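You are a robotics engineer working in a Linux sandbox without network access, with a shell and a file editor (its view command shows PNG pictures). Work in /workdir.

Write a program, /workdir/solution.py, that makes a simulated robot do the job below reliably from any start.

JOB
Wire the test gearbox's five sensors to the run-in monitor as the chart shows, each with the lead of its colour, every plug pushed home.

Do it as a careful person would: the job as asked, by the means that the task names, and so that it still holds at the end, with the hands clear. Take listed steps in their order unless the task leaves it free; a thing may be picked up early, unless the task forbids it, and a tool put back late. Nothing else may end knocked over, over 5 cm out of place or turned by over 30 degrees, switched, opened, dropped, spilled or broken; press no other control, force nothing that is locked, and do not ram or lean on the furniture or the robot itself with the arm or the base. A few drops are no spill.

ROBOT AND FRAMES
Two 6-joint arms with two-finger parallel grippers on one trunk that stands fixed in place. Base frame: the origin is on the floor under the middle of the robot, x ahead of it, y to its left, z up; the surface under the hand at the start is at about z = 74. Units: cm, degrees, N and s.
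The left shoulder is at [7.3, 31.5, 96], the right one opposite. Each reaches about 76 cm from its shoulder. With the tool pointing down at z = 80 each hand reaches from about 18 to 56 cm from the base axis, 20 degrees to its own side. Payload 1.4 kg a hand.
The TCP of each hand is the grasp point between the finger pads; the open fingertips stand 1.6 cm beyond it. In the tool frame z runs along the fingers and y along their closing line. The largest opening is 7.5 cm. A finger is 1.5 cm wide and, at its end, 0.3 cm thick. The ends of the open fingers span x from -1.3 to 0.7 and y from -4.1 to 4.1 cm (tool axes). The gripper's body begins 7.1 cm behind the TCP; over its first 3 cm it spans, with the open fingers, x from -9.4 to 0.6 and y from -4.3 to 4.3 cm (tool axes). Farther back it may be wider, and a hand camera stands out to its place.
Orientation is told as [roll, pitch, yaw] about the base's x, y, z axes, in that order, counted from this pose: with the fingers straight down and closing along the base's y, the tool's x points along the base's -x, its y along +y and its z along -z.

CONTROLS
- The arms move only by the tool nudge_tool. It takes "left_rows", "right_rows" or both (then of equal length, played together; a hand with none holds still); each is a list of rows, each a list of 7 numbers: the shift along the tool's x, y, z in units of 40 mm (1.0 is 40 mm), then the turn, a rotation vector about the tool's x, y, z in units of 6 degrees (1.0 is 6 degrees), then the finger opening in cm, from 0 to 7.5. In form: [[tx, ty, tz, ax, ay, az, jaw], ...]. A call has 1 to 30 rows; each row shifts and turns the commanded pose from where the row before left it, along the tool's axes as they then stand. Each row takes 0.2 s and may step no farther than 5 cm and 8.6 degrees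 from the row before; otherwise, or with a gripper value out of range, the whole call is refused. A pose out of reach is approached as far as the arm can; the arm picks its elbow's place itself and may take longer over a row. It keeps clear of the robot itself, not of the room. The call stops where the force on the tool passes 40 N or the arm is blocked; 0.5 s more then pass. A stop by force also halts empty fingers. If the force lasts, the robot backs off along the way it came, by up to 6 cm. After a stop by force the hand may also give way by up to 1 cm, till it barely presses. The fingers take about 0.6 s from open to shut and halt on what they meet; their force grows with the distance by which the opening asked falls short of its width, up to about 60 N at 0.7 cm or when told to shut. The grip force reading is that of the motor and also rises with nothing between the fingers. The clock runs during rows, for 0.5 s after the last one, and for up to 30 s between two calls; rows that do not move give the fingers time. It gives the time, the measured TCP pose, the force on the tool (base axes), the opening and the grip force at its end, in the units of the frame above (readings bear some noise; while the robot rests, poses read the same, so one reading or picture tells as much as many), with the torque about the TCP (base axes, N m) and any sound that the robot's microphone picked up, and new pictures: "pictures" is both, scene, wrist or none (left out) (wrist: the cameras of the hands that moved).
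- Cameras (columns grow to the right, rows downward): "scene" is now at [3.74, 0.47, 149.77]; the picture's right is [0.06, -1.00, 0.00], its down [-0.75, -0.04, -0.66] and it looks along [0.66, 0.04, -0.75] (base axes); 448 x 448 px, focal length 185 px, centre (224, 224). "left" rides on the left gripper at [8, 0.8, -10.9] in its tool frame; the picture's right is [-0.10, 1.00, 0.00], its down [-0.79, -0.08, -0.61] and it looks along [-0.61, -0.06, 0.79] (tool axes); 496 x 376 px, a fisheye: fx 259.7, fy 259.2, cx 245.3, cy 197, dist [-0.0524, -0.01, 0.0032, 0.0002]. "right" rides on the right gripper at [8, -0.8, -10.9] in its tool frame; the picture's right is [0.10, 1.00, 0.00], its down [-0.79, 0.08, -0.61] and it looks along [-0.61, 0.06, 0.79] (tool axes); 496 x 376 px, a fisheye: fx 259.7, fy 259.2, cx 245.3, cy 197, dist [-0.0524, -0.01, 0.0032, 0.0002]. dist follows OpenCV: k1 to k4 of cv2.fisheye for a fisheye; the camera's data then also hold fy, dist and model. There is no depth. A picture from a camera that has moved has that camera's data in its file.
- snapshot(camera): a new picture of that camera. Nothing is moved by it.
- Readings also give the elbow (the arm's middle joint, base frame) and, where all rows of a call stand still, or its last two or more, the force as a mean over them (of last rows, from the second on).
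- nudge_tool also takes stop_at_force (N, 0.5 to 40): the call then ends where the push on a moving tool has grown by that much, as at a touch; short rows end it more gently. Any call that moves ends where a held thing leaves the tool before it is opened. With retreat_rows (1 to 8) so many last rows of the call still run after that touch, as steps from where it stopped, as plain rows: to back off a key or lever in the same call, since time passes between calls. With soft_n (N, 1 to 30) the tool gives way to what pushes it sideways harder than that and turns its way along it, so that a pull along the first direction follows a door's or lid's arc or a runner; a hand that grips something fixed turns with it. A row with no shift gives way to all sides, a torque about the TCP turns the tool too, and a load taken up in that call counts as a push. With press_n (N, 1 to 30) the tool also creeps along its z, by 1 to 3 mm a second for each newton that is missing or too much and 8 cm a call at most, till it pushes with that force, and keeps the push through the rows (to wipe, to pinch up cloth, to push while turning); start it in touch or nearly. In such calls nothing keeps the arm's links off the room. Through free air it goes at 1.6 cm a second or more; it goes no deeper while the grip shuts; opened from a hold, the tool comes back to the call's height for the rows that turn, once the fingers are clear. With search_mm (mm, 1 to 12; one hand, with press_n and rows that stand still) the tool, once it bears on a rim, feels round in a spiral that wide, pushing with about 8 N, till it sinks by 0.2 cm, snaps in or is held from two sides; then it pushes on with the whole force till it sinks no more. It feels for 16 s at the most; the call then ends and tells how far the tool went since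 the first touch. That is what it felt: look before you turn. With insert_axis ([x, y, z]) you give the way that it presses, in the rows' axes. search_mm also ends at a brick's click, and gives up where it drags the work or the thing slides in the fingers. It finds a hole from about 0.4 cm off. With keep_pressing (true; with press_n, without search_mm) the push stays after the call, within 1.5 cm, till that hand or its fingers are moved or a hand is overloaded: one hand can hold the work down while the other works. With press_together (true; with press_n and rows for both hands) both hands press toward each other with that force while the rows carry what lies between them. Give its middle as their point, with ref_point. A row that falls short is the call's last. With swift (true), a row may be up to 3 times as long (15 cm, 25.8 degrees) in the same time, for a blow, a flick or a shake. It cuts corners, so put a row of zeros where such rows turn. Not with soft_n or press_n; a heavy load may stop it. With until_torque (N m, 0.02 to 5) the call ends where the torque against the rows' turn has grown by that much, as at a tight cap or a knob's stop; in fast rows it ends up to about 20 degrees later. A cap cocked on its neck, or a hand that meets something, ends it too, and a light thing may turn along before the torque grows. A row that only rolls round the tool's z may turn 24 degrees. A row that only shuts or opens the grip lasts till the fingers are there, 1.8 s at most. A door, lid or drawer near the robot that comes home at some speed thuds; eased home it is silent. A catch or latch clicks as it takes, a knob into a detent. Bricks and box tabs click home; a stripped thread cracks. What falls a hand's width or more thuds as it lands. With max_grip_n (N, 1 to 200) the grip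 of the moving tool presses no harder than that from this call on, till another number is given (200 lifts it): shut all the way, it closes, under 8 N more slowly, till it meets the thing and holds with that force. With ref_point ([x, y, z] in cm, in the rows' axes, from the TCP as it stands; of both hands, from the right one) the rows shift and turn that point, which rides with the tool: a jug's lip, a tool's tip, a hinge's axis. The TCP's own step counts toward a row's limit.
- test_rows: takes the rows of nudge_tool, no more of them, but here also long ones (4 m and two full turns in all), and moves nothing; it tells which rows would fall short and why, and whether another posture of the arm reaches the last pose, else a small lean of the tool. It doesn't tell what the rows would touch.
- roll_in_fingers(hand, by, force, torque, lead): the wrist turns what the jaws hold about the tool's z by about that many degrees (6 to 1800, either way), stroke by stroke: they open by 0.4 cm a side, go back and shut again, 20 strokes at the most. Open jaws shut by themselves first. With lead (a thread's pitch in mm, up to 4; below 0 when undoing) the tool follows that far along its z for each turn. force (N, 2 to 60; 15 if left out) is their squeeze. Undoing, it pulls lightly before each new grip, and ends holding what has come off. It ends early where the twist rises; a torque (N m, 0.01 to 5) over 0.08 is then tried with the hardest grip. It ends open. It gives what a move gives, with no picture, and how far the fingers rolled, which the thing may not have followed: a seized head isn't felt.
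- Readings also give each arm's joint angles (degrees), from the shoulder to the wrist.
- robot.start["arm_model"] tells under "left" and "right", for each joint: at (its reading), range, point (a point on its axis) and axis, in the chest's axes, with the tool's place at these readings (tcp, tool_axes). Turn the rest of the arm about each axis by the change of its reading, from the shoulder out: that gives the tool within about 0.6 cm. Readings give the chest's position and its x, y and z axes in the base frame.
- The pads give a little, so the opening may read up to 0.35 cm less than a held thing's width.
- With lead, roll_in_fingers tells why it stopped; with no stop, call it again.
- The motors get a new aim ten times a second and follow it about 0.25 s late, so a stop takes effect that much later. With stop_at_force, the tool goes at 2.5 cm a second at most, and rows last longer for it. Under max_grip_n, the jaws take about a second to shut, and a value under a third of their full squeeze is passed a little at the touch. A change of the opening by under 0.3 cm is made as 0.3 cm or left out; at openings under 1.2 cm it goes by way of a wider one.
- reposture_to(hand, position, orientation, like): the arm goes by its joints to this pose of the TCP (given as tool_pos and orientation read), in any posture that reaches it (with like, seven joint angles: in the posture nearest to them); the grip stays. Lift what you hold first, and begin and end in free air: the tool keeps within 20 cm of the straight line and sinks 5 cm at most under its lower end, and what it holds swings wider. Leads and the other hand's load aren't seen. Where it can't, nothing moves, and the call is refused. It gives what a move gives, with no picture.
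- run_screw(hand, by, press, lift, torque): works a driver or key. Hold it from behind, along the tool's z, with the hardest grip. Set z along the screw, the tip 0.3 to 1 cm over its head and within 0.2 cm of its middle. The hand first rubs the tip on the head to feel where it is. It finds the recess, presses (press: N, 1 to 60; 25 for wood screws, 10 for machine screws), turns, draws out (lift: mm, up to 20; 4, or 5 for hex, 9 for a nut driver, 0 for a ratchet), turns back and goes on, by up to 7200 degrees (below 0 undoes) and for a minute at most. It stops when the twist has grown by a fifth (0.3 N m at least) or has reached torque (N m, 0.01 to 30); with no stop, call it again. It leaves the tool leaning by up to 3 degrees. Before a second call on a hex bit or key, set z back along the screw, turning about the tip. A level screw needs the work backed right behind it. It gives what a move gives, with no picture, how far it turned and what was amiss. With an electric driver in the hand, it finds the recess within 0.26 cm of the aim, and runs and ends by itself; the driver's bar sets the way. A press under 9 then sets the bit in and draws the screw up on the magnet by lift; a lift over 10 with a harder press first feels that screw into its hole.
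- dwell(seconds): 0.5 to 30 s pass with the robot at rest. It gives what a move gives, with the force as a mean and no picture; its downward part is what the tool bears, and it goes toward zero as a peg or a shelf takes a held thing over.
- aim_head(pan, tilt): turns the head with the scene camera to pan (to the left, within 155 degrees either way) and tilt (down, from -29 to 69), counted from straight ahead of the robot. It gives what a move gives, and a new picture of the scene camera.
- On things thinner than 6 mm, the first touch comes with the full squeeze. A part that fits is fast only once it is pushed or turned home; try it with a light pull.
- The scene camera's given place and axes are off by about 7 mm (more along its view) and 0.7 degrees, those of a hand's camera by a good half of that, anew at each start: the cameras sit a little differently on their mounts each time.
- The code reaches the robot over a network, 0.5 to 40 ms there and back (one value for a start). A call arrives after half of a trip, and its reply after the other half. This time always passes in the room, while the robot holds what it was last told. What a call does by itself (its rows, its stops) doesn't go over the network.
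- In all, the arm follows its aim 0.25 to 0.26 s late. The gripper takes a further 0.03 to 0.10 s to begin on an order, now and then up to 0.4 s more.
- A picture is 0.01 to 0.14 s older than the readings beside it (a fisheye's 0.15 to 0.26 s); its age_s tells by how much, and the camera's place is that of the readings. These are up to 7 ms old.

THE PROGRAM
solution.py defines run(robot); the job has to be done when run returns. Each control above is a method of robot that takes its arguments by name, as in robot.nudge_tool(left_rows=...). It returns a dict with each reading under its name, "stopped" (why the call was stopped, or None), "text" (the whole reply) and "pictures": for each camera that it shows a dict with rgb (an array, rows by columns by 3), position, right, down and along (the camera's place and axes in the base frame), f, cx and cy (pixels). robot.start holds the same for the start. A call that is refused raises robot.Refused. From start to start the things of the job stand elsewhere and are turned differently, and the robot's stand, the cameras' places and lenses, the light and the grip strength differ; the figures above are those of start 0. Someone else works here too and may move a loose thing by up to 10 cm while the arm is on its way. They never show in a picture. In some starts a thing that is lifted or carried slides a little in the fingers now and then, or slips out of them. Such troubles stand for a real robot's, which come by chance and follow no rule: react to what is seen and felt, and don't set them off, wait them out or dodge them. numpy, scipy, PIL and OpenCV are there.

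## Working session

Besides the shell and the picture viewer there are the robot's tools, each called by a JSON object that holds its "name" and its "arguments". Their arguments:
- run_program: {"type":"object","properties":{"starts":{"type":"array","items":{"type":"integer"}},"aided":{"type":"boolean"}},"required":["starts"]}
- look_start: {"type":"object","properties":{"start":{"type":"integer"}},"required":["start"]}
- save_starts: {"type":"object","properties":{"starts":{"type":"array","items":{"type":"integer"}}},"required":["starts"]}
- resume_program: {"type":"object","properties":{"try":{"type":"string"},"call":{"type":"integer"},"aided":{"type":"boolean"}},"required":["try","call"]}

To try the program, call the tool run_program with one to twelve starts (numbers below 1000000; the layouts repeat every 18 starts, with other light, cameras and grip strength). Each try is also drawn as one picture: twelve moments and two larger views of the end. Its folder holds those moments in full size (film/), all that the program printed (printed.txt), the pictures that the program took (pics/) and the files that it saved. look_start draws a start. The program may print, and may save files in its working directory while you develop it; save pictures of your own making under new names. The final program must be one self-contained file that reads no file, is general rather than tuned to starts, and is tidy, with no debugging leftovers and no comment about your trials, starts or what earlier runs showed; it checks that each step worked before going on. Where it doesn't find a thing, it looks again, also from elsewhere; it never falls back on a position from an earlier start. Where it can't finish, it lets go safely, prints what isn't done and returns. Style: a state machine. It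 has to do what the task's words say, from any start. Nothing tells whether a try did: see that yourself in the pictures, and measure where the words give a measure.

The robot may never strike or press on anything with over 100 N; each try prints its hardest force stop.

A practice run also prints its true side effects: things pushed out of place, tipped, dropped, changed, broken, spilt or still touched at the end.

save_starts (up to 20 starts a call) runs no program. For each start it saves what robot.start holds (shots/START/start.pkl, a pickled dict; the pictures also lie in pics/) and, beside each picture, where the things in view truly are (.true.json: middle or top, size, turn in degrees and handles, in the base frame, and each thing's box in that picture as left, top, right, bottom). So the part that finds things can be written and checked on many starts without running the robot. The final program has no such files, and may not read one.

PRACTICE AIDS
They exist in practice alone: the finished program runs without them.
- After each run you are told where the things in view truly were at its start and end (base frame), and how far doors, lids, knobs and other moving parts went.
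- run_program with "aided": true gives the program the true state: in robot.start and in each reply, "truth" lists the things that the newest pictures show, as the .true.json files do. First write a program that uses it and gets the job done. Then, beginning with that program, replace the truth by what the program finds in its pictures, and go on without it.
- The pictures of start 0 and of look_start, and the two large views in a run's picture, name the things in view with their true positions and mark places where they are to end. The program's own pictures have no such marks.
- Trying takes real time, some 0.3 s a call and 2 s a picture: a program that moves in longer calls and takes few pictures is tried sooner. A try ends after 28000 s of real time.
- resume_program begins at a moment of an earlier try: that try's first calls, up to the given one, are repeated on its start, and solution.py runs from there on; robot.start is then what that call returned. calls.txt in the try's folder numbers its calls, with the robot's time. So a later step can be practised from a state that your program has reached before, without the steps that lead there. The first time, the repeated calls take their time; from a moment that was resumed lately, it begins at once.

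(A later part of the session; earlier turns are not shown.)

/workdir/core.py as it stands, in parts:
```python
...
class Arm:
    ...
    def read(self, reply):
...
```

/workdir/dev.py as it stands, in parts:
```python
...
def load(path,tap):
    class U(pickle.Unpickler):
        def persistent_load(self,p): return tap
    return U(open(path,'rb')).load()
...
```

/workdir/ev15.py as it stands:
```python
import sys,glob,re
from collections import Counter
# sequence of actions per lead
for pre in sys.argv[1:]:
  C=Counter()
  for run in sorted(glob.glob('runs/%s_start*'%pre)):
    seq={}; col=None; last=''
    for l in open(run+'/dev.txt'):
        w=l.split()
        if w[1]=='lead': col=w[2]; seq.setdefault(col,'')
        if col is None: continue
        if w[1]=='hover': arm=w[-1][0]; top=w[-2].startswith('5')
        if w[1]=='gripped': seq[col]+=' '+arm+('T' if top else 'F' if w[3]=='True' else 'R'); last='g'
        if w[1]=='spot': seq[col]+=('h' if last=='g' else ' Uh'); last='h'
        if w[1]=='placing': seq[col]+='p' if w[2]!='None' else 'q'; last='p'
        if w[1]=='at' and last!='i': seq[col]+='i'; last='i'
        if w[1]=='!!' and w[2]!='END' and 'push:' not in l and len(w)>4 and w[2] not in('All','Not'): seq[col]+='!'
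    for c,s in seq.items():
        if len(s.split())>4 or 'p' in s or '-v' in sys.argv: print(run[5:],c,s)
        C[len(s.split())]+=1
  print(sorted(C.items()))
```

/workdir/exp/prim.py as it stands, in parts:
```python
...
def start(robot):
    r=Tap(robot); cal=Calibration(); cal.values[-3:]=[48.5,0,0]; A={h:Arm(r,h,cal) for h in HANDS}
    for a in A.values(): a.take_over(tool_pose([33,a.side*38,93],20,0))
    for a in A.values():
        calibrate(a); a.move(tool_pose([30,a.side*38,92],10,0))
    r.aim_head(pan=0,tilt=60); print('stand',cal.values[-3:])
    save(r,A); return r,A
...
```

```bash
cd /workdir && python ev15.py 043 040; grep -n 'yellow\|hover\|above\|low\|gripp' runs/043_start19/dev.txt | tail -70 | cut -c1-260
```

```text
043_start18 red  lRh lRh lFhi lRp lRp Uhi rFi
043_start19 green  lRh lFhi lRp lFi
043_start19 red  lRh lFhi lRp lFi
043_start20 green  lRh lFhi lRp lRp Uhi rFi
043_start21 white  lRh rFhi rRp rRp! Uhi rRp rRp Uhi rRp rRp Uhi rRp rRp Uhi rRp!! rRp Uhi
043_start21 red  lRh lFhi lRp lFi
043_start21 green  lRh lFhi lRp lFi
043_start22 yellow  rRh lFhi lRp lFi
043_start22 blue  rRh rRh rFhi rRp rRp Uhi lRp rFi
043_start22 white  lRh lFhi lRp lFi
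043_start23 green  lRh lFhi lRp!! Uhi rFi
043_start23 yellow  rRh lFhi lRp lRp Uhi lRp lRp Uhi lRp lRp Uhi lRp lRp Uhi lRp lRp Uhi lRp lRp Uhi lRp
043_start24 green  lRh lFhi lRp lRp Uhi rRp rRp Uhi lFi
043_start24 yellow ! lRh lFhi lRp lRp Uhi lRp lRp Uhi lRp lRp Uhi lRp lRp Uhi lRp lRp Uhi lRp lRp Uhi
043_start25 white  lRh lFhi lFi! rRp rFi
043_start25 green  lRh lFhi lRp lFi
043_start26 white  lRh lFhi lF! lFi!p lRp lFi
043_start28 blue  rRh lRh lRh lRh rRh rRh rRh rRh rRh rRh rRh rRh!! lRh lRh lRh rFhi!q rRh
043_start28 yellow !! rRh lFhi lT lFi
043_start28 white  lRh lRh lFhi lRp lFi
043_start29 green  lRh lFhi! lRp lFi
043_start29 yellow  rRh lRh lFhi lRp lRp Uhi lRp lRp Uhi lRp lRp Uhi lRp lRp Uhi lRp lRp Uhi lRp lRp Uhi
043_start31 green  lRh lFhi lRp lFi
043_start31 blue  rRh rFhi rRp rRp Uhi lFi
[(2, 3), (3, 29), (4, 13), (5, 4), (6, 3), (7, 1), (8, 1), (9, 1), (17, 2), (21, 3)]
040_start0 yellow  rRh!! lRh lFhi lRp lFi
040_start1 blue  rRh rFhi lF!p rFi!p rFi
040_start1 green  lRh lFhi! lRp lF! lRp lFi
040_start10 white  lRh!!!!!!!!!!!! lT rT!! lFh!q lFhi lFi
040_start12 green  lRh lFhi lRp lT lFi
040_start15 blue  rRh rFhi! rFi!p rFi
040_start16 green  lRh lFhi lRp lRp Uhi lFi
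040_start17 yellow  rRh lRh lFhi lRp lFi
040_start17 white  lRh lFhi lRp!!! Uhi lRp Uhi lFi
040_start2 green  lRh lFhi lRp lRp Uhi rRp rRp rFi
040_start2 red  lRh lRh lFhi lF!!!!hi Uhi lRp lFi
040_start2 white  lFhi lRp lFi
040_start5 green  lRh lFhi lRp lFi
040_start5 yellow  rRh lRh lRh lFhi lFi
040_start5 red  lRh lRh lRh lRh lRh lRh lFhi lFi
040_start6 yellow  lRh lFhi rFp!!! Uhi Uhi lFi
040_start6 blue  rRh rRh!q!!!! rRh rFhi rRp rRp Uhi lFi
[(2, 3), (3, 33), (4, 10), (5, 5), (6, 4), (7, 2), (8, 3)]
149:323 hover <41.5,17.0,74.75,-84> 0.69 12.00 True 45.00 left
150:323 above <41.5,16.9,74.57,-83> -0.11 -0.40 0.61
151:326 low <41.5,17.0,74.30,-84> -0.36 0.77  T [42.2, 14.4, 74.7]/-239/90 [41.5, -22.4, 77.7]/58/67
152:329 gripping [ 0.65 -1.04  2.39] [-9.7  2.6 19. ]
153:330 !! yellow, take_plug: the fingers shut to 0.0 cm, so not on the plug alone
154:335 survey -6.39 18.97 {yellow:[<41.4,17.0,74.75,-83>]}
155:339 survey -4.27 -18.11 {yellow:[<44.1,-20.1,74.75,-101>]}
156:343 hover <41.5,17.1,74.75,-84> 0.70 12.00 True 45.00 left
157:343 above <41.6,16.7,74.37,-84> -0.79 -0.02 0.76
158:346 low <41.6,16.4,74.12,-84> -1.80 0.65  T [42.2, 14.4, 74.8]/-233/90 [41.5, -22.4, 77.7]/58/67
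159:349 gripping [ 0.79 -0.89  2.33] [-6.5  2.1 16.7]
160:350 !! yellow, take_plug: the fingers shut to 0.0 cm, so not on the plug alone
161:355 survey -6.36 18.98 {yellow:[<41.4,17.0,74.75,-83>]}
162:359 survey -5.12 -18.16 {yellow:[<44.1,-20.0,74.75,-102>]}
163:363 hover <41.5,17.1,74.75,-84> 0.71 12.00 True 45.00 left
164:363 above <41.5,17.3,74.78,-82> 1.04 -1.43 0.66
165:366 low <41.6,17.1,74.31,-84> 0.17 0.67  T [42.2, 14.4, 74.8]/-232/90 [41.5, -22.4, 77.7]/58/67
166:369 gripping [ 0.3  -0.6   1.85] [-11.3   2.7  16.9]
167:370 !! yellow, take_plug: the fingers shut to 0.15 cm, so not on the plug alone
171:386 survey -10.00 4.00 {yellow:[<45.2,-23.8,74.75,-152>]}
172:390 hover <48.8,-25.5,74.75,-173> 0.12 0.00 False 45.00 right
173:390 !! yellow, take_plug: the plug does not lie as it was seen
177:404 survey -10.00 -12.00 {yellow:[<45.0,-20.8,74.75,-126>]}
181:417 survey -10.00 20.00 {yellow:[<42.8,17.5,74.75,-73>]}
182:417 lead red [[500.83,yellow],[0.97,red],[1.03,white]]
184:423 hover <42.1,46.3,74.75,166> 0.66 0.00 False 45.00 left
185:423 above <41.8,46.4,74.63,166> -5.29 -1.35 0.78
186:426 low <41.8,46.4,74.49,165> -3.04 0.67  T [42.9, 50.0, 74.7]/-198/90 [42.0, 45.3, 74.7]/-196/90
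187:429 gripping [0.33 0.07 0.29] [-1.9  0.   4.5]
188:430 gripped 1.40 False False
195:444 hover <37.8,36.1,74.75,91> 0.80 0.00 True 45.00 left
196:444 above <37.8,36.4,74.60,91> 3.07 0.78 0.95
197:447 low <37.9,36.4,74.66,91> 2.68 0.92  T [39.5, 36.6, 74.7]/-90/90
198:449 gripping [0.05 0.04 0.13] [ 1.1 -0.5  1.3]
199:450 gripped 1.40 True True
215:478 hover <35.0,34.6,74.75,142> 0.74 0.00 False 45.00 left
216:478 above <34.5,35.0,74.87,142> -0.34 -0.07 0.84
217:481 low <34.5,35.0,74.69,142> 2.31 0.77  T [48.0, -8.2, 79.0]/-179/91 [34.5, 35.0, 74.7]/51/84
218:482 gripping [ 0.03 -0.18  0.06] [ 0.6 -0.1  2.2]
219:483 gripped 1.40 False False
223:493 hover <37.0,28.1,74.75,88> 0.73 -6.00 True 45.00 left
224:493 above <37.0,28.4,74.68,90> 8.50 2.11 0.98
225:496 low <37.2,28.2,74.79,90> 9.85 0.95  T [48.0, -8.2, 79.0]/-180/91 [38.6, 28.4, 74.7]/-6/81
226:498 gripping [-0.04 -0.11  0.11] [-1.4  0.9  0.5]
227:499 gripped 1.40 True True
237:515 lead white [[500.42,yellow],[0.14,white]]
239:521 hover <34.0,50.1,74.75,164> 0.64 0.00 False 45.00 left
240:521 above <34.3,50.0,74.28,166> 0.66 2.40 0.69
241:524 low <34.4,49.9,74.44,165> 1.46 0.70  T [35.2, 54.1, 74.7]/-195/90 [34.1, 49.5, 74.7]/-197/90
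242:527 gripping [0.3  0.02 0.13] [ 0.  -2.2  0.9]
243:528 gripped 1.40 False False
250:542 hover <41.1,49.3,74.75,94> 0.80 0.00 True 45.00 left
251:542 above <41.1,49.4,74.76,94> 4.37 1.17 1.00
252:545 low <41.1,49.5,74.69,94> 3.21 0.92  T [43.3, 49.5, 74.7]/-87/90 [35.7, -1.2, 74.8]/32/90
253:546 gripping [ 0.09 -0.06 -0.05] [1.4 0.5 0.8]
254:547 gripped 1.40 True True
270:576 hover <50.9,49.2,74.75,-1> 0.61 0.00 True 45.00 left
271:576 above <52.0,49.1,74.00,-2> -1.03 0.48 0.73
272:579 low <51.9,49.1,74.12,-2> 1.22 0.62  T [48.0, 6.0, 79.0]/-180/91 [54.6, 47.0, 74.8]/-145/90
273:582 gripping [0.25 0.15 0.29] [-2.5  0.   1.4]
274:583 gripped 1.40 True True
289:618 lead yellow [[500.71,yellow]]
291:626 survey -4.20 -18.99 {yellow:[<42.3,-21.0,74.75,-92>]}
292:629 hover <42.1,-20.8,74.75,-93> 0.47 -18.00 False 45.00 right
293:629 above <42.0,-21.0,74.77,-94> -5.31 -0.88 0.77
294:632 low <42.0,-21.1,74.74,-94> -5.68 0.86  T [43.9, 14.9, 74.7]/-243/90 [41.0, -23.7, 75.0]/84/95
295:635 gripping [0.36 0.44 1.83] [-9.2 -2.3 18.2]
296:636 !! yellow, take_plug: the fingers shut to 0.0 cm, so not on the plug alone
305:664 !! Not done: the yellow lead is not home in SPEED; the yellow lead is not home in CH 3
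306:664 !! END None 8 {'yellow': 20, 'red': 2, 'blue': 1, 'green': 2, 'white': 1, None: 0} 664 calls 1883 s 85 cpu
```

```bash
cd /workdir && sed -n 118,183p runs/043_start19/dev.txt | cut -c1-220; cat vw.py; ls runs/043_start19 runs/043_start19/film
```

```text
245 over spot
246 laid  T [41.2, -24.2, 75.8]/-146/56 [30.2, -4.7, 108.2]/-136/79
249 set down  T [41.9, -24.0, 75.9]/-58/55 [34.8, 17.1, 75.4]/-232/65
252 survey -10.00 -18.00 {yellow:[<43.9,-21.9,74.75,-112>]}
256 survey -10.30 18.17 {}
260 hover <43.2,-19.4,74.75,-86> 0.53 -6.00 False 45.00 right
263 hover <43.4,-19.5,74.75,-88> 0.54 -30.00 False 45.00 right
263 above <42.7,-21.2,76.61,-88> 16.06 -17.33 0.82
266 low <42.4,-21.4,76.81,-87> 15.18 0.65  T [41.9, -24.0, 75.9]/-58/55 [34.8, 17.1, 75.4]/-232/65
268 gripping [-0.03  0.09 -0.03] [ 1.1 -0.3  1.1]
269 gripped 2.11 False False
269 spot <39.2,-20.1,74.75,-80> None 3.99
271 hung 0.38  T [34.9, -6.4, 133.8]/-91/13 [32.3, -12.4, 84.5]/-248/35
273 over spot
274 laid  T [30.1, -5.2, 107.1]/-90/43 [41.3, -21.3, 76.3]/15/42
277 set down  T [42.2, 14.4, 74.7]/-244/90 [41.5, -22.4, 77.7]/58/67
280 survey -10.00 -18.00 {yellow:[<45.0,-20.0,74.75,-108>]}
284 survey -10.30 18.17 {yellow:[<41.4,16.9,74.75,-83>]}
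287 hover <41.5,17.0,74.75,-84> 0.71 12.00 True 45.00 left
287 above <41.5,17.0,74.64,-83> -0.43 -0.52 0.68
290 low <41.5,16.9,74.31,-83> 0.02 0.70  T [42.2, 14.4, 74.7]/-244/90 [41.5, -22.4, 77.7]/58/67
293 gripping [ 0.66 -1.18  2.39] [-7.6  3.1 16.5]
294 !! yellow, take_plug: the fingers shut to 0.0 cm, so not on the plug alone
299 survey -6.41 18.92 {yellow:[<41.5,16.9,74.75,-83>]}
302 hover <41.5,17.0,74.75,-84> 0.69 12.00 True 45.00 left
302 above <41.5,17.0,74.58,-84> -0.33 -0.57 0.67
305 low <41.5,16.9,74.29,-84> -0.63 0.78  T [42.2, 14.4, 74.7]/-239/90 [41.5, -22.4, 77.7]/58/67
306 !! yellow, take_plug: the hand did not get where it was sent
308 !! yellow, recover: the hand did not get where it was sent
314 survey -6.32 18.96 {yellow:[<41.4,16.9,74.75,-83>]}
319 survey -4.27 -18.11 {}
323 hover <41.5,17.0,74.75,-84> 0.69 12.00 True 45.00 left
323 above <41.5,16.9,74.57,-83> -0.11 -0.40 0.61
326 low <41.5,17.0,74.30,-84> -0.36 0.77  T [42.2, 14.4, 74.7]/-239/90 [41.5, -22.4, 77.7]/58/67
329 gripping [ 0.65 -1.04  2.39] [-9.7  2.6 19. ]
330 !! yellow, take_plug: the fingers shut to 0.0 cm, so not on the plug alone
335 survey -6.39 18.97 {yellow:[<41.4,17.0,74.75,-83>]}
339 survey -4.27 -18.11 {yellow:[<44.1,-20.1,74.75,-101>]}
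343 hover <41.5,17.1,74.75,-84> 0.70 12.00 True 45.00 left
343 above <41.6,16.7,74.37,-84> -0.79 -0.02 0.76
346 low <41.6,16.4,74.12,-84> -1.80 0.65  T [42.2, 14.4, 74.8]/-233/90 [41.5, -22.4, 77.7]/58/67
349 gripping [ 0.79 -0.89  2.33] [-6.5  2.1 16.7]
350 !! yellow, take_plug: the fingers shut to 0.0 cm, so not on the plug alone
355 survey -6.36 18.98 {yellow:[<41.4,17.0,74.75,-83>]}
359 survey -5.12 -18.16 {yellow:[<44.1,-20.0,74.75,-102>]}
363 hover <41.5,17.1,74.75,-84> 0.71 12.00 True 45.00 left
363 above <41.5,17.3,74.78,-82> 1.04 -1.43 0.66
366 low <41.6,17.1,74.31,-84> 0.17 0.67  T [42.2, 14.4, 74.8]/-232/90 [41.5, -22.4, 77.7]/58/67
369 gripping [ 0.3  -0.6   1.85] [-11.3   2.7  16.9]
370 !! yellow, take_plug: the fingers shut to 0.15 cm, so not on the plug alone
375 survey -6.36 18.97 {}
379 survey -5.08 -18.06 {}
383 survey -10.00 20.00 {}
386 survey -10.00 4.00 {yellow:[<45.2,-23.8,74.75,-152>]}
390 hover <48.8,-25.5,74.75,-173> 0.12 0.00 False 45.00 right
390 !! yellow, take_plug: the plug does not lie as it was seen
395 survey -4.18 -21.90 {}
398 survey -5.08 -18.06 {}
401 survey -10.00 -28.00 {}
404 survey -10.00 -12.00 {yellow:[<45.0,-20.8,74.75,-126>]}
407 survey -10.00 -44.00 {}
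410 survey -10.00 4.00 {}
413 survey 4.00 -40.00 {}
417 survey -10.00 20.00 {yellow:[<42.8,17.5,74.75,-73>]}
417 lead red [[500.83,yellow],[0.97,red],[1.03,white]]
420 survey -3.17 51.29 {red:[<42.0,46.2,74.75,166>,<42.6,50.9,74.75,164>]}
import sys; sys.path[:0]=['/workdir']
from core import *
from dev import *
def views(run):
    out=[]
    with open(f'/workdir/runs/{run}/views.pkl','rb') as f:
        while True:
            try: out.append(pickle.load(f))
            except Exception: return out
_L={}
def get(run,n):
    if run not in _L: _L.clear(); _L[run]=({e[0]:e for e in read_log('/workdir/runs/'+run)},{v['n']:v for v in views(run)})
    L,V=_L[run]; m=V[n]; r=unpack(L[n][3]); v=View(r['pictures'][m['hand']],m['pose']); return v,m,r.get('truth')
def full(run,n,gamma=.8,flip=True):
    v,m,t=get(run,n); im=(255*(v.rgb/255.)**gamma).astype(np.uint8)
    im=np.ascontiguousarray(im[::-1,::-1,::-1] if flip else im[:,:,::-1]); cv2.putText(im,f"{run} {n} {m['hand']} {m['colour']}",(3,14),0,.5,(0,255,255)); return im
if __name__=='__main__':
    from plot import sheet
    ims=[]
    for a in sys.argv[1:]:
        if '_' in a: run=a
        else: ims.append(full(run,int(a)))
    sheet(ims,3)
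runs/043_start19:
calls.txt
ck
dev.txt
film
film.png
log.pkl
pics
printed.txt
solution.py
views.pkl

runs/043_start19/film:
00_0s.png
01_29s.png
02_81s.png
03_131s.png
04_221s.png
05_321s.png
06_501s.png
07_712s.png
08_882s.png
09_1034s.png
10_1289s.png
11_1434s.png
```

```bash
cd /workdir && python vw.py 043_start19 323 326 335 339 629 632
```

```text
(no output)
```

View /workdir/v/m.png

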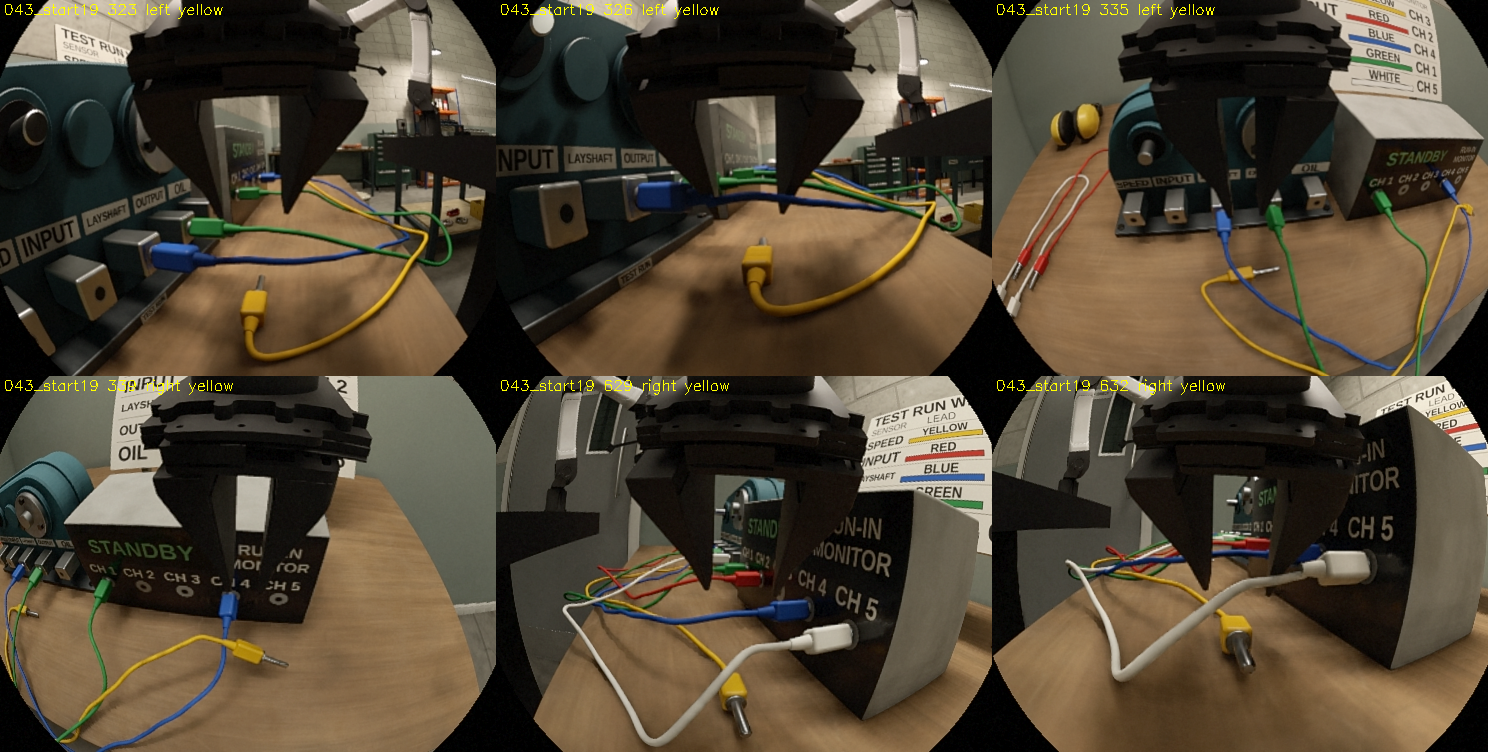

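View /workdir/runs/043_start19/film.png

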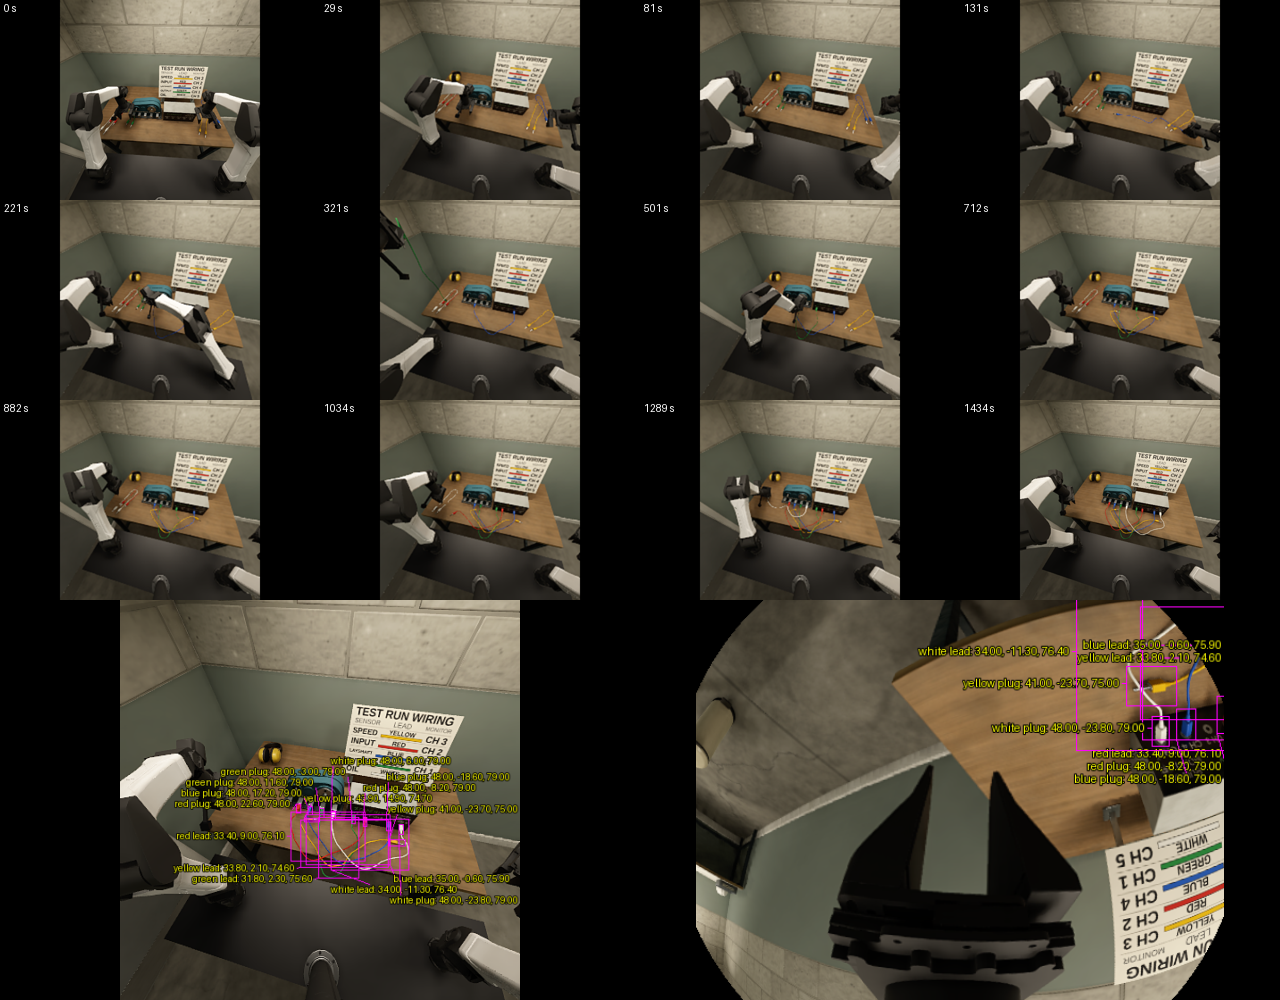

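```bash
cd /workdir && grep -n ' lead \| spot \|set down\|laid' runs/043_start19/dev.txt | head -24 | cut -c1-220; python - <<'E'
import glob,re
for run in sorted(glob.glob('runs/04[03]_start*')):
    L=[l.split() for l in open(run+'/dev.txt')]
    col=None; out=[]
    for i,w in enumerate(L):
        if w[1]=='lead': col=w[2]
        if w[1]=='placing':
            low=[x for x in L[:i] if x[1]=='low'][-1]; hv=[x for x in L[:i] if x[1]=='hover'][-1]
            nxt=[x for x in L[i:] if x[1]=='survey' and x[4]!='{}'][:1]
            nh=[x for x in L[i:] if x[1] in('hover','drawn')][:1]
            print(run[5:],w[0],col,hv[-1][0],hv[5][0],low[2],'->',w[2],'=>',nxt and nxt[0][4].split(':')[1][1:-2], nh and (nh[0][5][0]+' '+nh[0][4] if nh[0][1]=='hover' else 'U'))
E
```

```text
8:54 lead blue [[150.72,yellow],[125.71,red],[0.66,blue],[1.76,green],[3.10,white]]
15:65 spot <38.0,11.7,74.75,84> None 0.07
18:70 laid  T [38.0, 14.5, 74.7]/76/90 [29.2, -13.5, 108.3]/-147/78
19:73 set down  T [39.3, 14.3, 74.7]/-72/90 [33.7, -41.4, 74.8]/-7/89
26:84 spot <39.2,-20.3,74.75,-80> 2 0.88
29:89 laid  T [38.1, 3.1, 116.5]/-135/113
55:134 lead green [[151.11,yellow],[133.29,red],[2.27,green],[3.04,white]]
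62:145 spot <37.0,37.8,74.75,84> None 0.83
65:150 laid  T [28.7, 19.3, 108.4]/-207/78 [36.6, 39.6, 74.7]/-33/90
66:153 set down  T [35.2, -16.0, 75.8]/-185/104 [39.3, 33.8, 74.8]/59/90
73:164 spot <36.9,39.8,74.75,84> 5 2.27
76:169 laid  T [35.9, 33.1, 74.7]/-68/90 [39.0, 16.2, 116.8]/-23/113
93:201 set down  T [37.1, 27.8, 75.1]/-76/90 [48.0, -3.0, 79.0]/0/90
109:229 lead yellow [[-99.12,yellow],[0.94,red],[2.85,white]]
116:241 spot <39.2,-20.1,74.75,-80> None 3.86
119:246 laid  T [41.2, -24.2, 75.8]/-146/56 [30.2, -4.7, 108.2]/-136/79
120:249 set down  T [41.9, -24.0, 75.9]/-58/55 [34.8, 17.1, 75.4]/-232/65
129:269 spot <39.2,-20.1,74.75,-80> None 3.99
132:274 laid  T [30.1, -5.2, 107.1]/-90/43 [41.3, -21.3, 76.3]/15/42
133:277 set down  T [42.2, 14.4, 74.7]/-244/90 [41.5, -22.4, 77.7]/58/67
182:417 lead red [[500.83,yellow],[0.97,red],[1.03,white]]
189:430 spot <37.0,37.8,74.75,84> None 0.37
192:435 laid  T [37.7, 38.7, 74.7]/17/90 [28.4, 19.2, 107.9]/-208/78
193:438 set down  T [39.5, 36.6, 74.7]/-90/90 [34.3, -17.2, 75.8]/-113/69
040_start0 159 yellow l F <37.1,-0.2,74.84,-151> -> <35.6,4.7,74.75,-127> => <36.3,4.5,74.75,-127> T 18.00
040_start1 131 blue l T <35.4,-16.2,74.67,-95> -> <39.2,-20.3,74.75,-73> => <38.7,-19.6,74.75,-68> T 0.00
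040_start1 166 blue r T <38.7,-19.9,74.72,-68> -> <39.0,-16.3,74.75,-65> => <38.4,-16.6,74.75,-62> T 0.00
040_start1 273 green l F <35.2,27.6,74.81,123> -> <34.9,29.5,74.75,91> => <34.6,28.5,74.75,102> T -18.00
040_start1 304 green l F <34.1,26.7,74.82,113> -> <34.9,29.5,74.75,91> => <34.5,28.7,74.75,101> T -18.00
040_start10 622 white l T <39.5,-1.9,74.03,-81> -> None => <60.8,45.6,74.75,40> T -24.00
040_start12 198 green l F <46.7,45.6,74.70,107> -> <38.8,26.9,74.75,82> => <30.8,32.6,74.75,8> T 0.00
040_start15 283 white r T <40.4,19.4,75.27,59> -> None => <30.0,9.4,74.75,72> T 0.00
040_start15 547 blue r T <35.3,-32.4,73.35,-112> -> <37.6,-40.9,74.75,-76> => <36.1,-33.9,74.75,-56> T 0.00
040_start16 123 green l F <35.3,45.0,74.78,152> -> <38.4,27.4,74.75,89> => <29.9,33.5,74.75,145> F -18.00
040_start16 139 green l F <29.6,33.5,74.84,144> -> <38.4,27.4,74.75,89> => <30.5,33.3,74.75,141> U
040_start16 267 yellow l F <38.3,16.2,74.67,-167> -> None => <36.1,-27.2,74.75,-96>,<43.1,13.5,74.75,50> T 0.00
040_start17 147 yellow l F <39.8,3.6,75.06,-152> -> <36.6,2.5,74.75,-128> => <37.6,3.2,74.75,-125> T 18.00
040_start17 245 white l F <51.5,46.5,74.62,162> -> <39.6,20.5,74.75,81> => <39.9,22.4,74.75,76> T 0.00
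040_start17 328 white l F <50.8,48.0,75.00,147> -> <39.7,24.5,74.75,81> => <40.1,24.8,74.75,87> U
040_start2 114 green l F <35.2,39.0,75.22,-175> -> <36.7,27.4,74.75,83> => <31.0,27.7,74.75,157> F -24.00
040_start2 130 green l F <32.0,26.2,74.55,151> -> <36.7,27.4,74.75,83> => <34.3,29.9,74.75,143> U
040_start2 178 green r F <32.6,-29.5,74.72,-135> -> <35.3,-40.6,74.75,-110> => <35.5,-34.6,74.75,-123> F 0.00
040_start2 194 green r F <35.3,-34.8,74.72,-125> -> <35.3,-38.6,74.75,-103> => <34.9,-34.4,74.75,-119> T 24.00
040_start2 538 red l F <42.9,37.4,74.61,93> -> <33.9,41.5,74.75,112> => <34.7,40.9,74.75,114> T -6.00
040_start2 614 white l F <48.7,45.2,74.62,87> -> <33.7,47.5,74.75,120> => <34.4,47.3,74.75,116> T 0.00
040_start5 118 green l F <39.4,18.1,74.91,170> -> <39.3,26.3,74.75,81> => <38.9,26.6,74.75,110> T -24.00
040_start6 224 yellow r T <30.4,27.7,75.49,28> -> <39.8,-25.6,74.75,-65> => <40.3,-25.6,74.75,-94> T 6.00
040_start6 620 blue r F <42.7,-41.0,75.12,-113> -> None => <46.5,-55.2,74.75,-89> T 0.00
040_start6 739 blue r F <35.3,-24.2,74.54,-144> -> <37.7,-33.5,74.75,-93> => <36.7,-32.6,74.75,-131> F 0.00
040_start6 754 blue r F <36.8,-32.9,74.74,-131> -> <37.7,-33.5,74.75,-93> => <36.7,-32.8,74.75,-125> U
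043_start18 408 red l F <35.6,35.6,74.37,149> -> <38.8,40.7,74.75,104> => <37.9,36.5,74.75,153> F 0.00
043_start18 423 red l F <37.8,36.9,74.51,153> -> <38.8,40.7,74.75,104> => <37.6,36.3,74.75,155> U
043_start19 197 green l F <34.6,30.3,74.74,142> -> <37.4,27.8,74.75,84> => <36.7,27.0,74.75,105> T -18.00
043_start19 483 red l F <34.5,35.0,74.69,142> -> <37.4,27.8,74.75,84> => <37.7,27.7,74.75,93> T -6.00
043_start20 117 green l F <36.8,43.8,75.26,175> -> <36.5,27.5,74.75,83> => <32.1,28.0,74.75,155> F -12.00
043_start20 132 green l F <32.2,27.8,75.56,152> -> <36.5,27.5,74.75,83> => <31.7,27.9,74.75,159> U
043_start21 202 white r F <45.0,-43.5,74.78,-112> -> <37.1,-46.2,74.75,-111> => <35.9,-44.3,74.75,-149> F 0.00
043_start21 219 white r F <35.7,-44.4,75.05,-150> -> <37.1,-46.2,74.75,-111> => <35.9,-44.6,74.75,-147> U
043_start21 281 white r F <43.8,-38.7,74.88,-130> -> <37.1,-46.2,74.75,-111> => <36.1,-44.7,74.75,-145> F 0.00
043_start21 297 white r F <35.8,-44.6,74.95,-146> -> <37.1,-46.2,74.75,-111> => <35.9,-44.8,74.75,-147> U
043_start21 350 white r F <44.6,-42.9,74.63,-104> -> <37.1,-46.2,74.75,-111> => <36.3,-44.2,74.75,-146> F 0.00
043_start21 366 white r F <36.1,-44.1,74.92,-147> -> <37.1,-46.2,74.75,-111> => <36.1,-44.9,74.75,-147> U
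043_start21 417 white r F <43.7,-43.5,74.70,-101> -> <37.1,-46.2,74.75,-111> => <35.8,-44.0,74.75,-153> F 0.00
043_start21 434 white r F <35.6,-44.0,74.78,-153> -> <37.1,-46.2,74.75,-111> => <36.2,-44.8,74.75,-145> U
043_start21 485 white r F <44.2,-43.7,74.54,-107> -> <37.1,-46.2,74.75,-111> => <36.5,-44.6,74.75,-145> F 0.00
043_start21 532 white r F <35.5,-44.2,74.85,-158> -> <37.1,-46.2,74.75,-111> => <37.2,-44.7,74.75,-141> U
043_start21 646 red l F <48.6,39.6,74.53,93> -> <36.8,27.9,74.75,89> => <36.7,28.1,74.75,86> T 0.00
043_start21 742 green l F <45.4,35.2,74.50,108> -> <39.2,41.9,74.75,105> => <38.3,41.3,74.75,124> T -12.00
043_start22 120 yellow l F <34.3,1.8,75.06,-142> -> <36.4,5.2,74.75,-124> => <37.1,5.0,74.75,-131> T 24.00
043_start22 241 blue r F <36.4,-11.6,74.51,-150> -> <40.1,-26.6,74.75,-80> => <38.9,-25.4,74.75,-136> F 0.00
043_start22 256 blue r F <38.8,-25.7,74.74,-139> -> <40.1,-26.6,74.75,-80> => <38.4,-25.6,74.75,-138> U
043_start22 305 blue l F <40.2,8.2,74.99,122> -> <38.6,15.4,74.75,84> => <37.8,16.0,74.75,103> T 0.00
043_start22 584 white l F <45.0,47.3,75.11,117> -> <37.1,53.4,74.75,122> => <37.5,53.2,74.75,125> T 0.00
043_start23 119 green l F <39.1,14.2,75.10,-166> -> <39.2,25.8,74.75,88> => <27.2,29.1,74.75,-108> F 0.00
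043_start23 303 yellow l F <36.9,32.8,74.82,141> -> <39.5,37.8,74.75,103> => <39.1,35.3,74.75,138> F 0.00
043_start23 318 yellow l F <38.7,35.6,75.02,139> -> <39.5,37.8,74.75,103> => <39.5,35.3,74.75,138> U
043_start23 372 yellow l F <37.3,32.7,74.89,141> -> <39.5,37.8,74.75,103> => <39.3,35.4,74.75,138> F 0.00
043_start23 389 yellow l F <38.9,35.6,74.97,139> -> <39.5,37.8,74.75,103> => <39.1,35.4,74.75,140> U
043_start23 440 yellow l F <36.9,32.6,74.82,138> -> <39.5,37.8,74.75,103> => <39.1,35.0,74.75,140> F 0.00
043_start23 455 yellow l F <38.8,35.2,74.92,142> -> <39.5,37.8,74.75,103> => <39.3,35.3,74.75,140> U
043_start23 507 yellow l F <37.0,32.4,74.75,143> -> <39.5,37.8,74.75,103> => <38.8,35.3,74.75,142> F 0.00
043_start23 522 yellow l F <38.4,35.4,74.91,142> -> <39.5,37.8,74.75,103> => <39.5,35.4,74.75,137> U
043_start23 576 yellow l F <36.6,32.6,74.81,143> -> <39.5,37.8,74.75,103> => <39.3,35.0,74.75,140> F 0.00
043_start23 591 yellow l F <39.2,35.0,74.90,140> -> <39.5,37.8,74.75,103> => <39.0,35.5,74.75,140> U
043_start23 642 yellow l F <37.5,32.7,74.77,136> -> <39.5,37.8,74.75,103> => <38.9,35.5,74.75,140> F 0.00
043_start23 657 yellow l F <38.5,35.7,74.95,141> -> <39.5,37.8,74.75,103> => <39.4,35.2,74.75,138> U
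043_start23 720 yellow l F <36.9,31.0,74.85,151> -> <39.5,37.8,74.75,103> => <43.9,-44.7,74.75,-170>,<44.8,-49.5,74.75,-169> F 0.00
043_start24 117 green l F <35.7,15.9,74.96,-178> -> <37.4,28.2,74.75,85> => <34.7,29.0,74.75,127> F 0.00
043_start24 133 green l F <34.5,29.0,74.83,127> -> <37.4,28.2,74.75,85> => <34.6,28.5,74.75,123> U
043_start24 183 green r F <34.4,-30.4,74.70,-133> -> <38.1,-39.8,74.75,-101> => <37.4,-37.2,74.75,-133> F 0.00
043_start24 198 green r F <37.1,-37.6,74.81,-134> -> <38.1,-39.8,74.75,-101> => <37.4,-37.7,74.75,-131> U
043_start24 348 yellow l F <35.3,32.0,74.67,133> -> <36.9,40.3,74.75,107> => <36.5,39.5,74.75,131> F 0.00
043_start24 365 yellow l F <36.4,39.5,74.62,130> -> <36.9,40.3,74.75,107> => <36.5,39.6,74.75,129> U
043_start24 419 yellow l F <34.6,32.0,74.71,130> -> <36.8,40.4,74.75,107> => <36.6,39.6,74.75,127> F 0.00
043_start24 436 yellow l F <36.4,39.7,74.68,127> -> <36.8,40.4,74.75,107> => <36.8,39.2,74.75,132> U
043_start24 491 yellow l F <33.6,31.9,74.80,123> -> <36.8,40.4,74.75,107> => <36.6,39.1,74.75,132> F 0.00
043_start24 508 yellow l F <36.4,39.2,74.70,132> -> <36.8,40.4,74.75,107> => <36.7,39.1,74.75,132> U
043_start24 563 yellow l F <33.4,32.0,74.67,127> -> <36.8,40.4,74.75,107> => <36.7,39.4,74.75,129> F 0.00
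043_start24 580 yellow l F <36.6,39.2,74.60,129> -> <36.8,40.4,74.75,107> => <36.2,39.2,74.75,134> U
043_start24 634 yellow l F <33.4,32.9,74.73,123> -> <36.8,40.4,74.75,107> => <36.6,39.1,74.75,134> F 0.00
043_start24 649 yellow l F <36.5,39.1,74.60,134> -> <36.8,40.4,74.75,107> => <36.3,39.3,74.75,134> U
043_start24 704 yellow l F <33.4,31.4,74.77,126> -> <36.8,40.4,74.75,107> => <36.7,39.5,74.75,129> F 0.00
043_start24 720 yellow l F <36.6,39.5,74.69,128> -> <36.8,40.4,74.75,107> => <36.7,39.6,74.75,127> U
043_start25 361 white r F <39.5,-28.8,75.66,-94> -> <38.2,-44.9,74.75,-112> => <37.9,-39.7,74.75,-42> T 0.00
043_start25 571 green l F <44.1,41.4,75.02,116> -> <35.2,47.0,74.75,119> => <35.0,44.2,74.75,135> T -18.00
043_start26 272 white l T <31.7,47.7,73.99,141> -> <39.2,53.0,74.75,75> => <42.0,44.3,74.75,-166> F 0.00
043_start26 287 white l F <42.2,44.5,74.75,-165> -> <39.1,47.0,74.75,112> => <39.1,46.5,74.75,-7> T 0.00
043_start26 562 red l T <54.0,52.0,74.63,73> -> None => <40.9,37.6,74.75,91> T -6.00
043_start28 444 blue r T <29.9,9.2,74.77,167> -> None => <37.2,-3.9,74.75,-152> F 0.00
043_start28 538 green r T <40.3,-9.0,75.31,-59> -> None => <41.0,-27.1,74.75,-25> T 0.00
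043_start28 943 white l F <48.0,44.4,74.75,136> -> <40.0,51.1,74.75,118> => <39.9,50.7,74.75,120> T 0.00
043_start29 245 green l F <46.2,44.0,75.03,116> -> <37.3,27.9,74.75,84> => <36.8,27.7,74.75,92> T -12.00
043_start29 369 yellow l F <35.3,33.6,75.02,145> -> <37.0,39.9,74.75,106> => <35.5,35.6,74.75,166> F 0.00
043_start29 384 yellow l F <34.9,36.1,75.09,165> -> <37.0,39.9,74.75,106> => <35.8,35.6,74.75,166> U
043_start29 437 yellow l F <35.1,29.9,74.90,147> -> <37.0,39.9,74.75,106> => <35.0,34.9,74.75,170> F 0.00
043_start29 452 yellow l F <34.5,35.3,75.04,170> -> <37.0,39.9,74.75,106> => <34.6,34.9,74.75,173> U
043_start29 505 yellow l F <34.8,30.2,74.96,134> -> <37.0,39.9,74.75,106> => <34.7,35.0,74.75,172> F 0.00
043_start29 522 yellow l F <34.2,35.4,75.03,170> -> <37.0,39.9,74.75,106> => <34.5,35.2,74.75,172> U
043_start29 575 yellow l F <34.7,29.4,74.93,136> -> <37.0,39.9,74.75,106> => <34.9,35.6,74.75,169> F 0.00
043_start29 592 yellow l F <34.5,36.0,75.01,168> -> <37.0,39.9,74.75,106> => <35.3,35.4,74.75,167> U
043_start29 645 yellow l F <35.0,30.1,74.90,144> -> <37.0,39.9,74.75,106> => <35.3,35.9,74.75,166> F 0.00
043_start29 661 yellow l F <34.8,36.3,75.04,165> -> <37.0,39.9,74.75,106> => <35.6,35.5,74.75,166> U
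043_start29 711 yellow l F <33.5,30.0,75.08,139> -> <37.0,39.9,74.75,106> => <36.2,35.5,74.75,159> F 0.00
043_start29 727 yellow l F <35.7,35.9,75.00,158> -> <37.0,39.9,74.75,106> => <36.0,36.0,74.75,162> U
043_start31 406 green l F <46.5,38.7,74.75,89> -> <39.0,47.0,74.75,112> => <39.2,41.5,74.75,108> T -18.00
043_start31 526 blue r F <34.5,-27.9,74.56,-129> -> <36.1,-35.0,74.75,-96> => <35.8,-33.4,74.75,-128> F 0.00
043_start31 541 blue r F <35.6,-33.4,74.62,-129> -> <36.1,-35.0,74.75,-96> => <35.9,-33.7,74.75,-129> U
```

```bash
cd /workdir && grep -n '^PLUG_\|^MONITOR\|^GEARBOX\|^SENSOR_ROW\|^SOCKET_\|^WALL\|^CAMERA\|^BENCH' core.py; cat solution.py; ls runs/044_start21/ck runs/044_start22/ck | head -60; python - <<'E'
import sys; sys.path[:0]=['/workdir']
import pickle,glob
st=pickle.load(open(sorted(glob.glob('shots/*/start.pkl'))[0],'rb'))
print(st['arm_model']['left']['range'])
E
python - <<'E'
import glob,numpy as np,re
ok=[];bad=[]
for run in sorted(glob.glob('/workdir/runs/04[034]_start*')):
    L=open(run+'/dev.txt').read().splitlines()
    for i,l in enumerate(L[:-1]):
        if ' gripping ' in l:
            v=[float(x) for x in re.findall(r'-?\d+\.\d*',l.split('gripping')[1])]
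            (ok if 'gripped' in L[i+1] else bad).append(v)
ok=np.array(ok);bad=np.array(bad)
print(len(ok),np.percentile(ok[:,2],[1,50,90,99,100]),np.sort(ok[:,2])[-12:]); print(np.round(bad,1))
E
```

```text
11:SOCKET_NAMES = (*SENSORS, "CH 1", "CH 2", "CH 3", "CH 4", "CH 5")
15:BENCH_Z = 74.0
16:SOCKET_HEIGHT = 5.0
17:SOCKET_Y = np.array([30.8, 25.6, 20.2, 14.6, 9.0, 0.0, -5.2, -10.4, -15.6, -20.8])
20:PLUG_HALF = np.array([1.4, 0.75, 0.75])
21:PLUG_COLLAR = 1.6
22:PLUG_TIP = 4.6
23:PLUG_Z = BENCH_Z + PLUG_HALF[2]
27:CAMERA = np.array([8.0, 0.0, -10.9])
726:MONITOR = box_points([0, -24.2, 0], [13.0, 3.3, 13.7])
727:SENSOR_ROW = box_points([0, 5.0, 0], [4.0, 35.0, 9.0])
728:GEARBOX = box_points([3.0, 5.0, 0], [16.0, 35.0, 19.0])
729:WALL = box_points([-60.0, 70.0, -20.0], [60.0, 120.0, 120.0])
730:BENCH_LOW, BENCH_HIGH = np.array([-20.0, -56.0]), np.array([40.0, 64.0])
import sys,os; sys.path[:0]=['/workdir','/workdir/exp']
from drive import drive
import core
def run(robot):
    n=int(robot.start['left_tool_pos'][0]*100)%2
    if n: core.SWING_TIME=0.5
    print('swing',core.SWING_TIME)
    drive(robot,limit=235)
runs/044_start21/ck:
0000_read_chart.pkl
0005_calibrate.pkl
0055_choose_lead.pkl
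0055_find_plug.pkl
0058_take_plug.pkl
0066_lay_out.pkl
0074_find_plug.pkl
0081_take_plug.pkl
0089_lay_out.pkl
0097_find_plug.pkl
0100_take_plug.pkl
0108_lay_out.pkl
0113_aim.pkl
0118_enter.pkl
0121_push.pkl
0126_check_seat.pkl
0130_find_plug.pkl
0133_take_plug.pkl
0142_aim.pkl
0147_enter.pkl
0150_push.pkl
0154_check_seat.pkl
0158_choose_lead.pkl
0158_find_plug.pkl
0161_take_plug.pkl
0170_lay_out.pkl
0171_recover.pkl
0174_find_plug.pkl
0177_take_plug.pkl
0185_lay_out.pkl
0193_find_plug.pkl
0198_take_plug.pkl
0210_lay_out.pkl
0215_aim.pkl
0220_enter.pkl
0223_push.pkl
0228_check_seat.pkl
0232_find_plug.pkl

runs/044_start22/ck:
0000_read_chart.pkl
0004_calibrate.pkl
0054_choose_lead.pkl
0054_find_plug.pkl
0057_take_plug.pkl
0065_lay_out.pkl
0073_find_plug.pkl
0080_take_plug.pkl
0088_lay_out.pkl
0097_find_plug.pkl
0100_take_plug.pkl
0108_lay_out.pkl
0114_aim.pkl
0119_enter.pkl
0122_push.pkl
0126_check_seat.pkl
0130_find_plug.pkl
0133_take_plug.pkl
0142_aim.pkl
[[-148.0, 173.0], [-88.0, 118.0], [0.0, 0.0], [2.0, 175.0], [-88.0, 88.0], [2.0, 178.0], [-118.0, 118.0]]
579 [-0.2144  0.03    0.13    0.5766  0.94  ] [0.29 0.29 0.29 0.3  0.31 0.57 0.6  0.62 0.65 0.66 0.73 0.94]
[[  0.8  -0.5   1.4  -3.   -0.6  11.5]
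 [  0.   -0.1   0.2   0.4   3.1   5.9]
 [ -0.2   0.2   1.7  -2.2  -4.    9.6]
 [  0.7  -1.2   2.4  -7.6   3.1  16.5]
 [  0.6  -1.    2.4  -9.7   2.6  19. ]
 [  0.8  -0.9   2.3  -6.5   2.1  16.7]
 [  0.3  -0.6   1.8 -11.3   2.7  16.9]
 [  0.4   0.4   1.8  -9.2  -2.3  18.2]
 [ -0.    0.2  -0.2  -1.1   1.   -1. ]
 [ -0.2   0.3  -0.4   0.6  -0.8  -1.7]
 [  0.6  -0.8   1.    1.1  -0.9   1.9]
 [  0.    0.2  -0.1  -1.3  -4.3   0.1]
 [  0.6  -0.7   2.1  -3.4   0.6   5.5]
 [  0.1   0.2   0.1  -0.4   1.4   0.8]]
```

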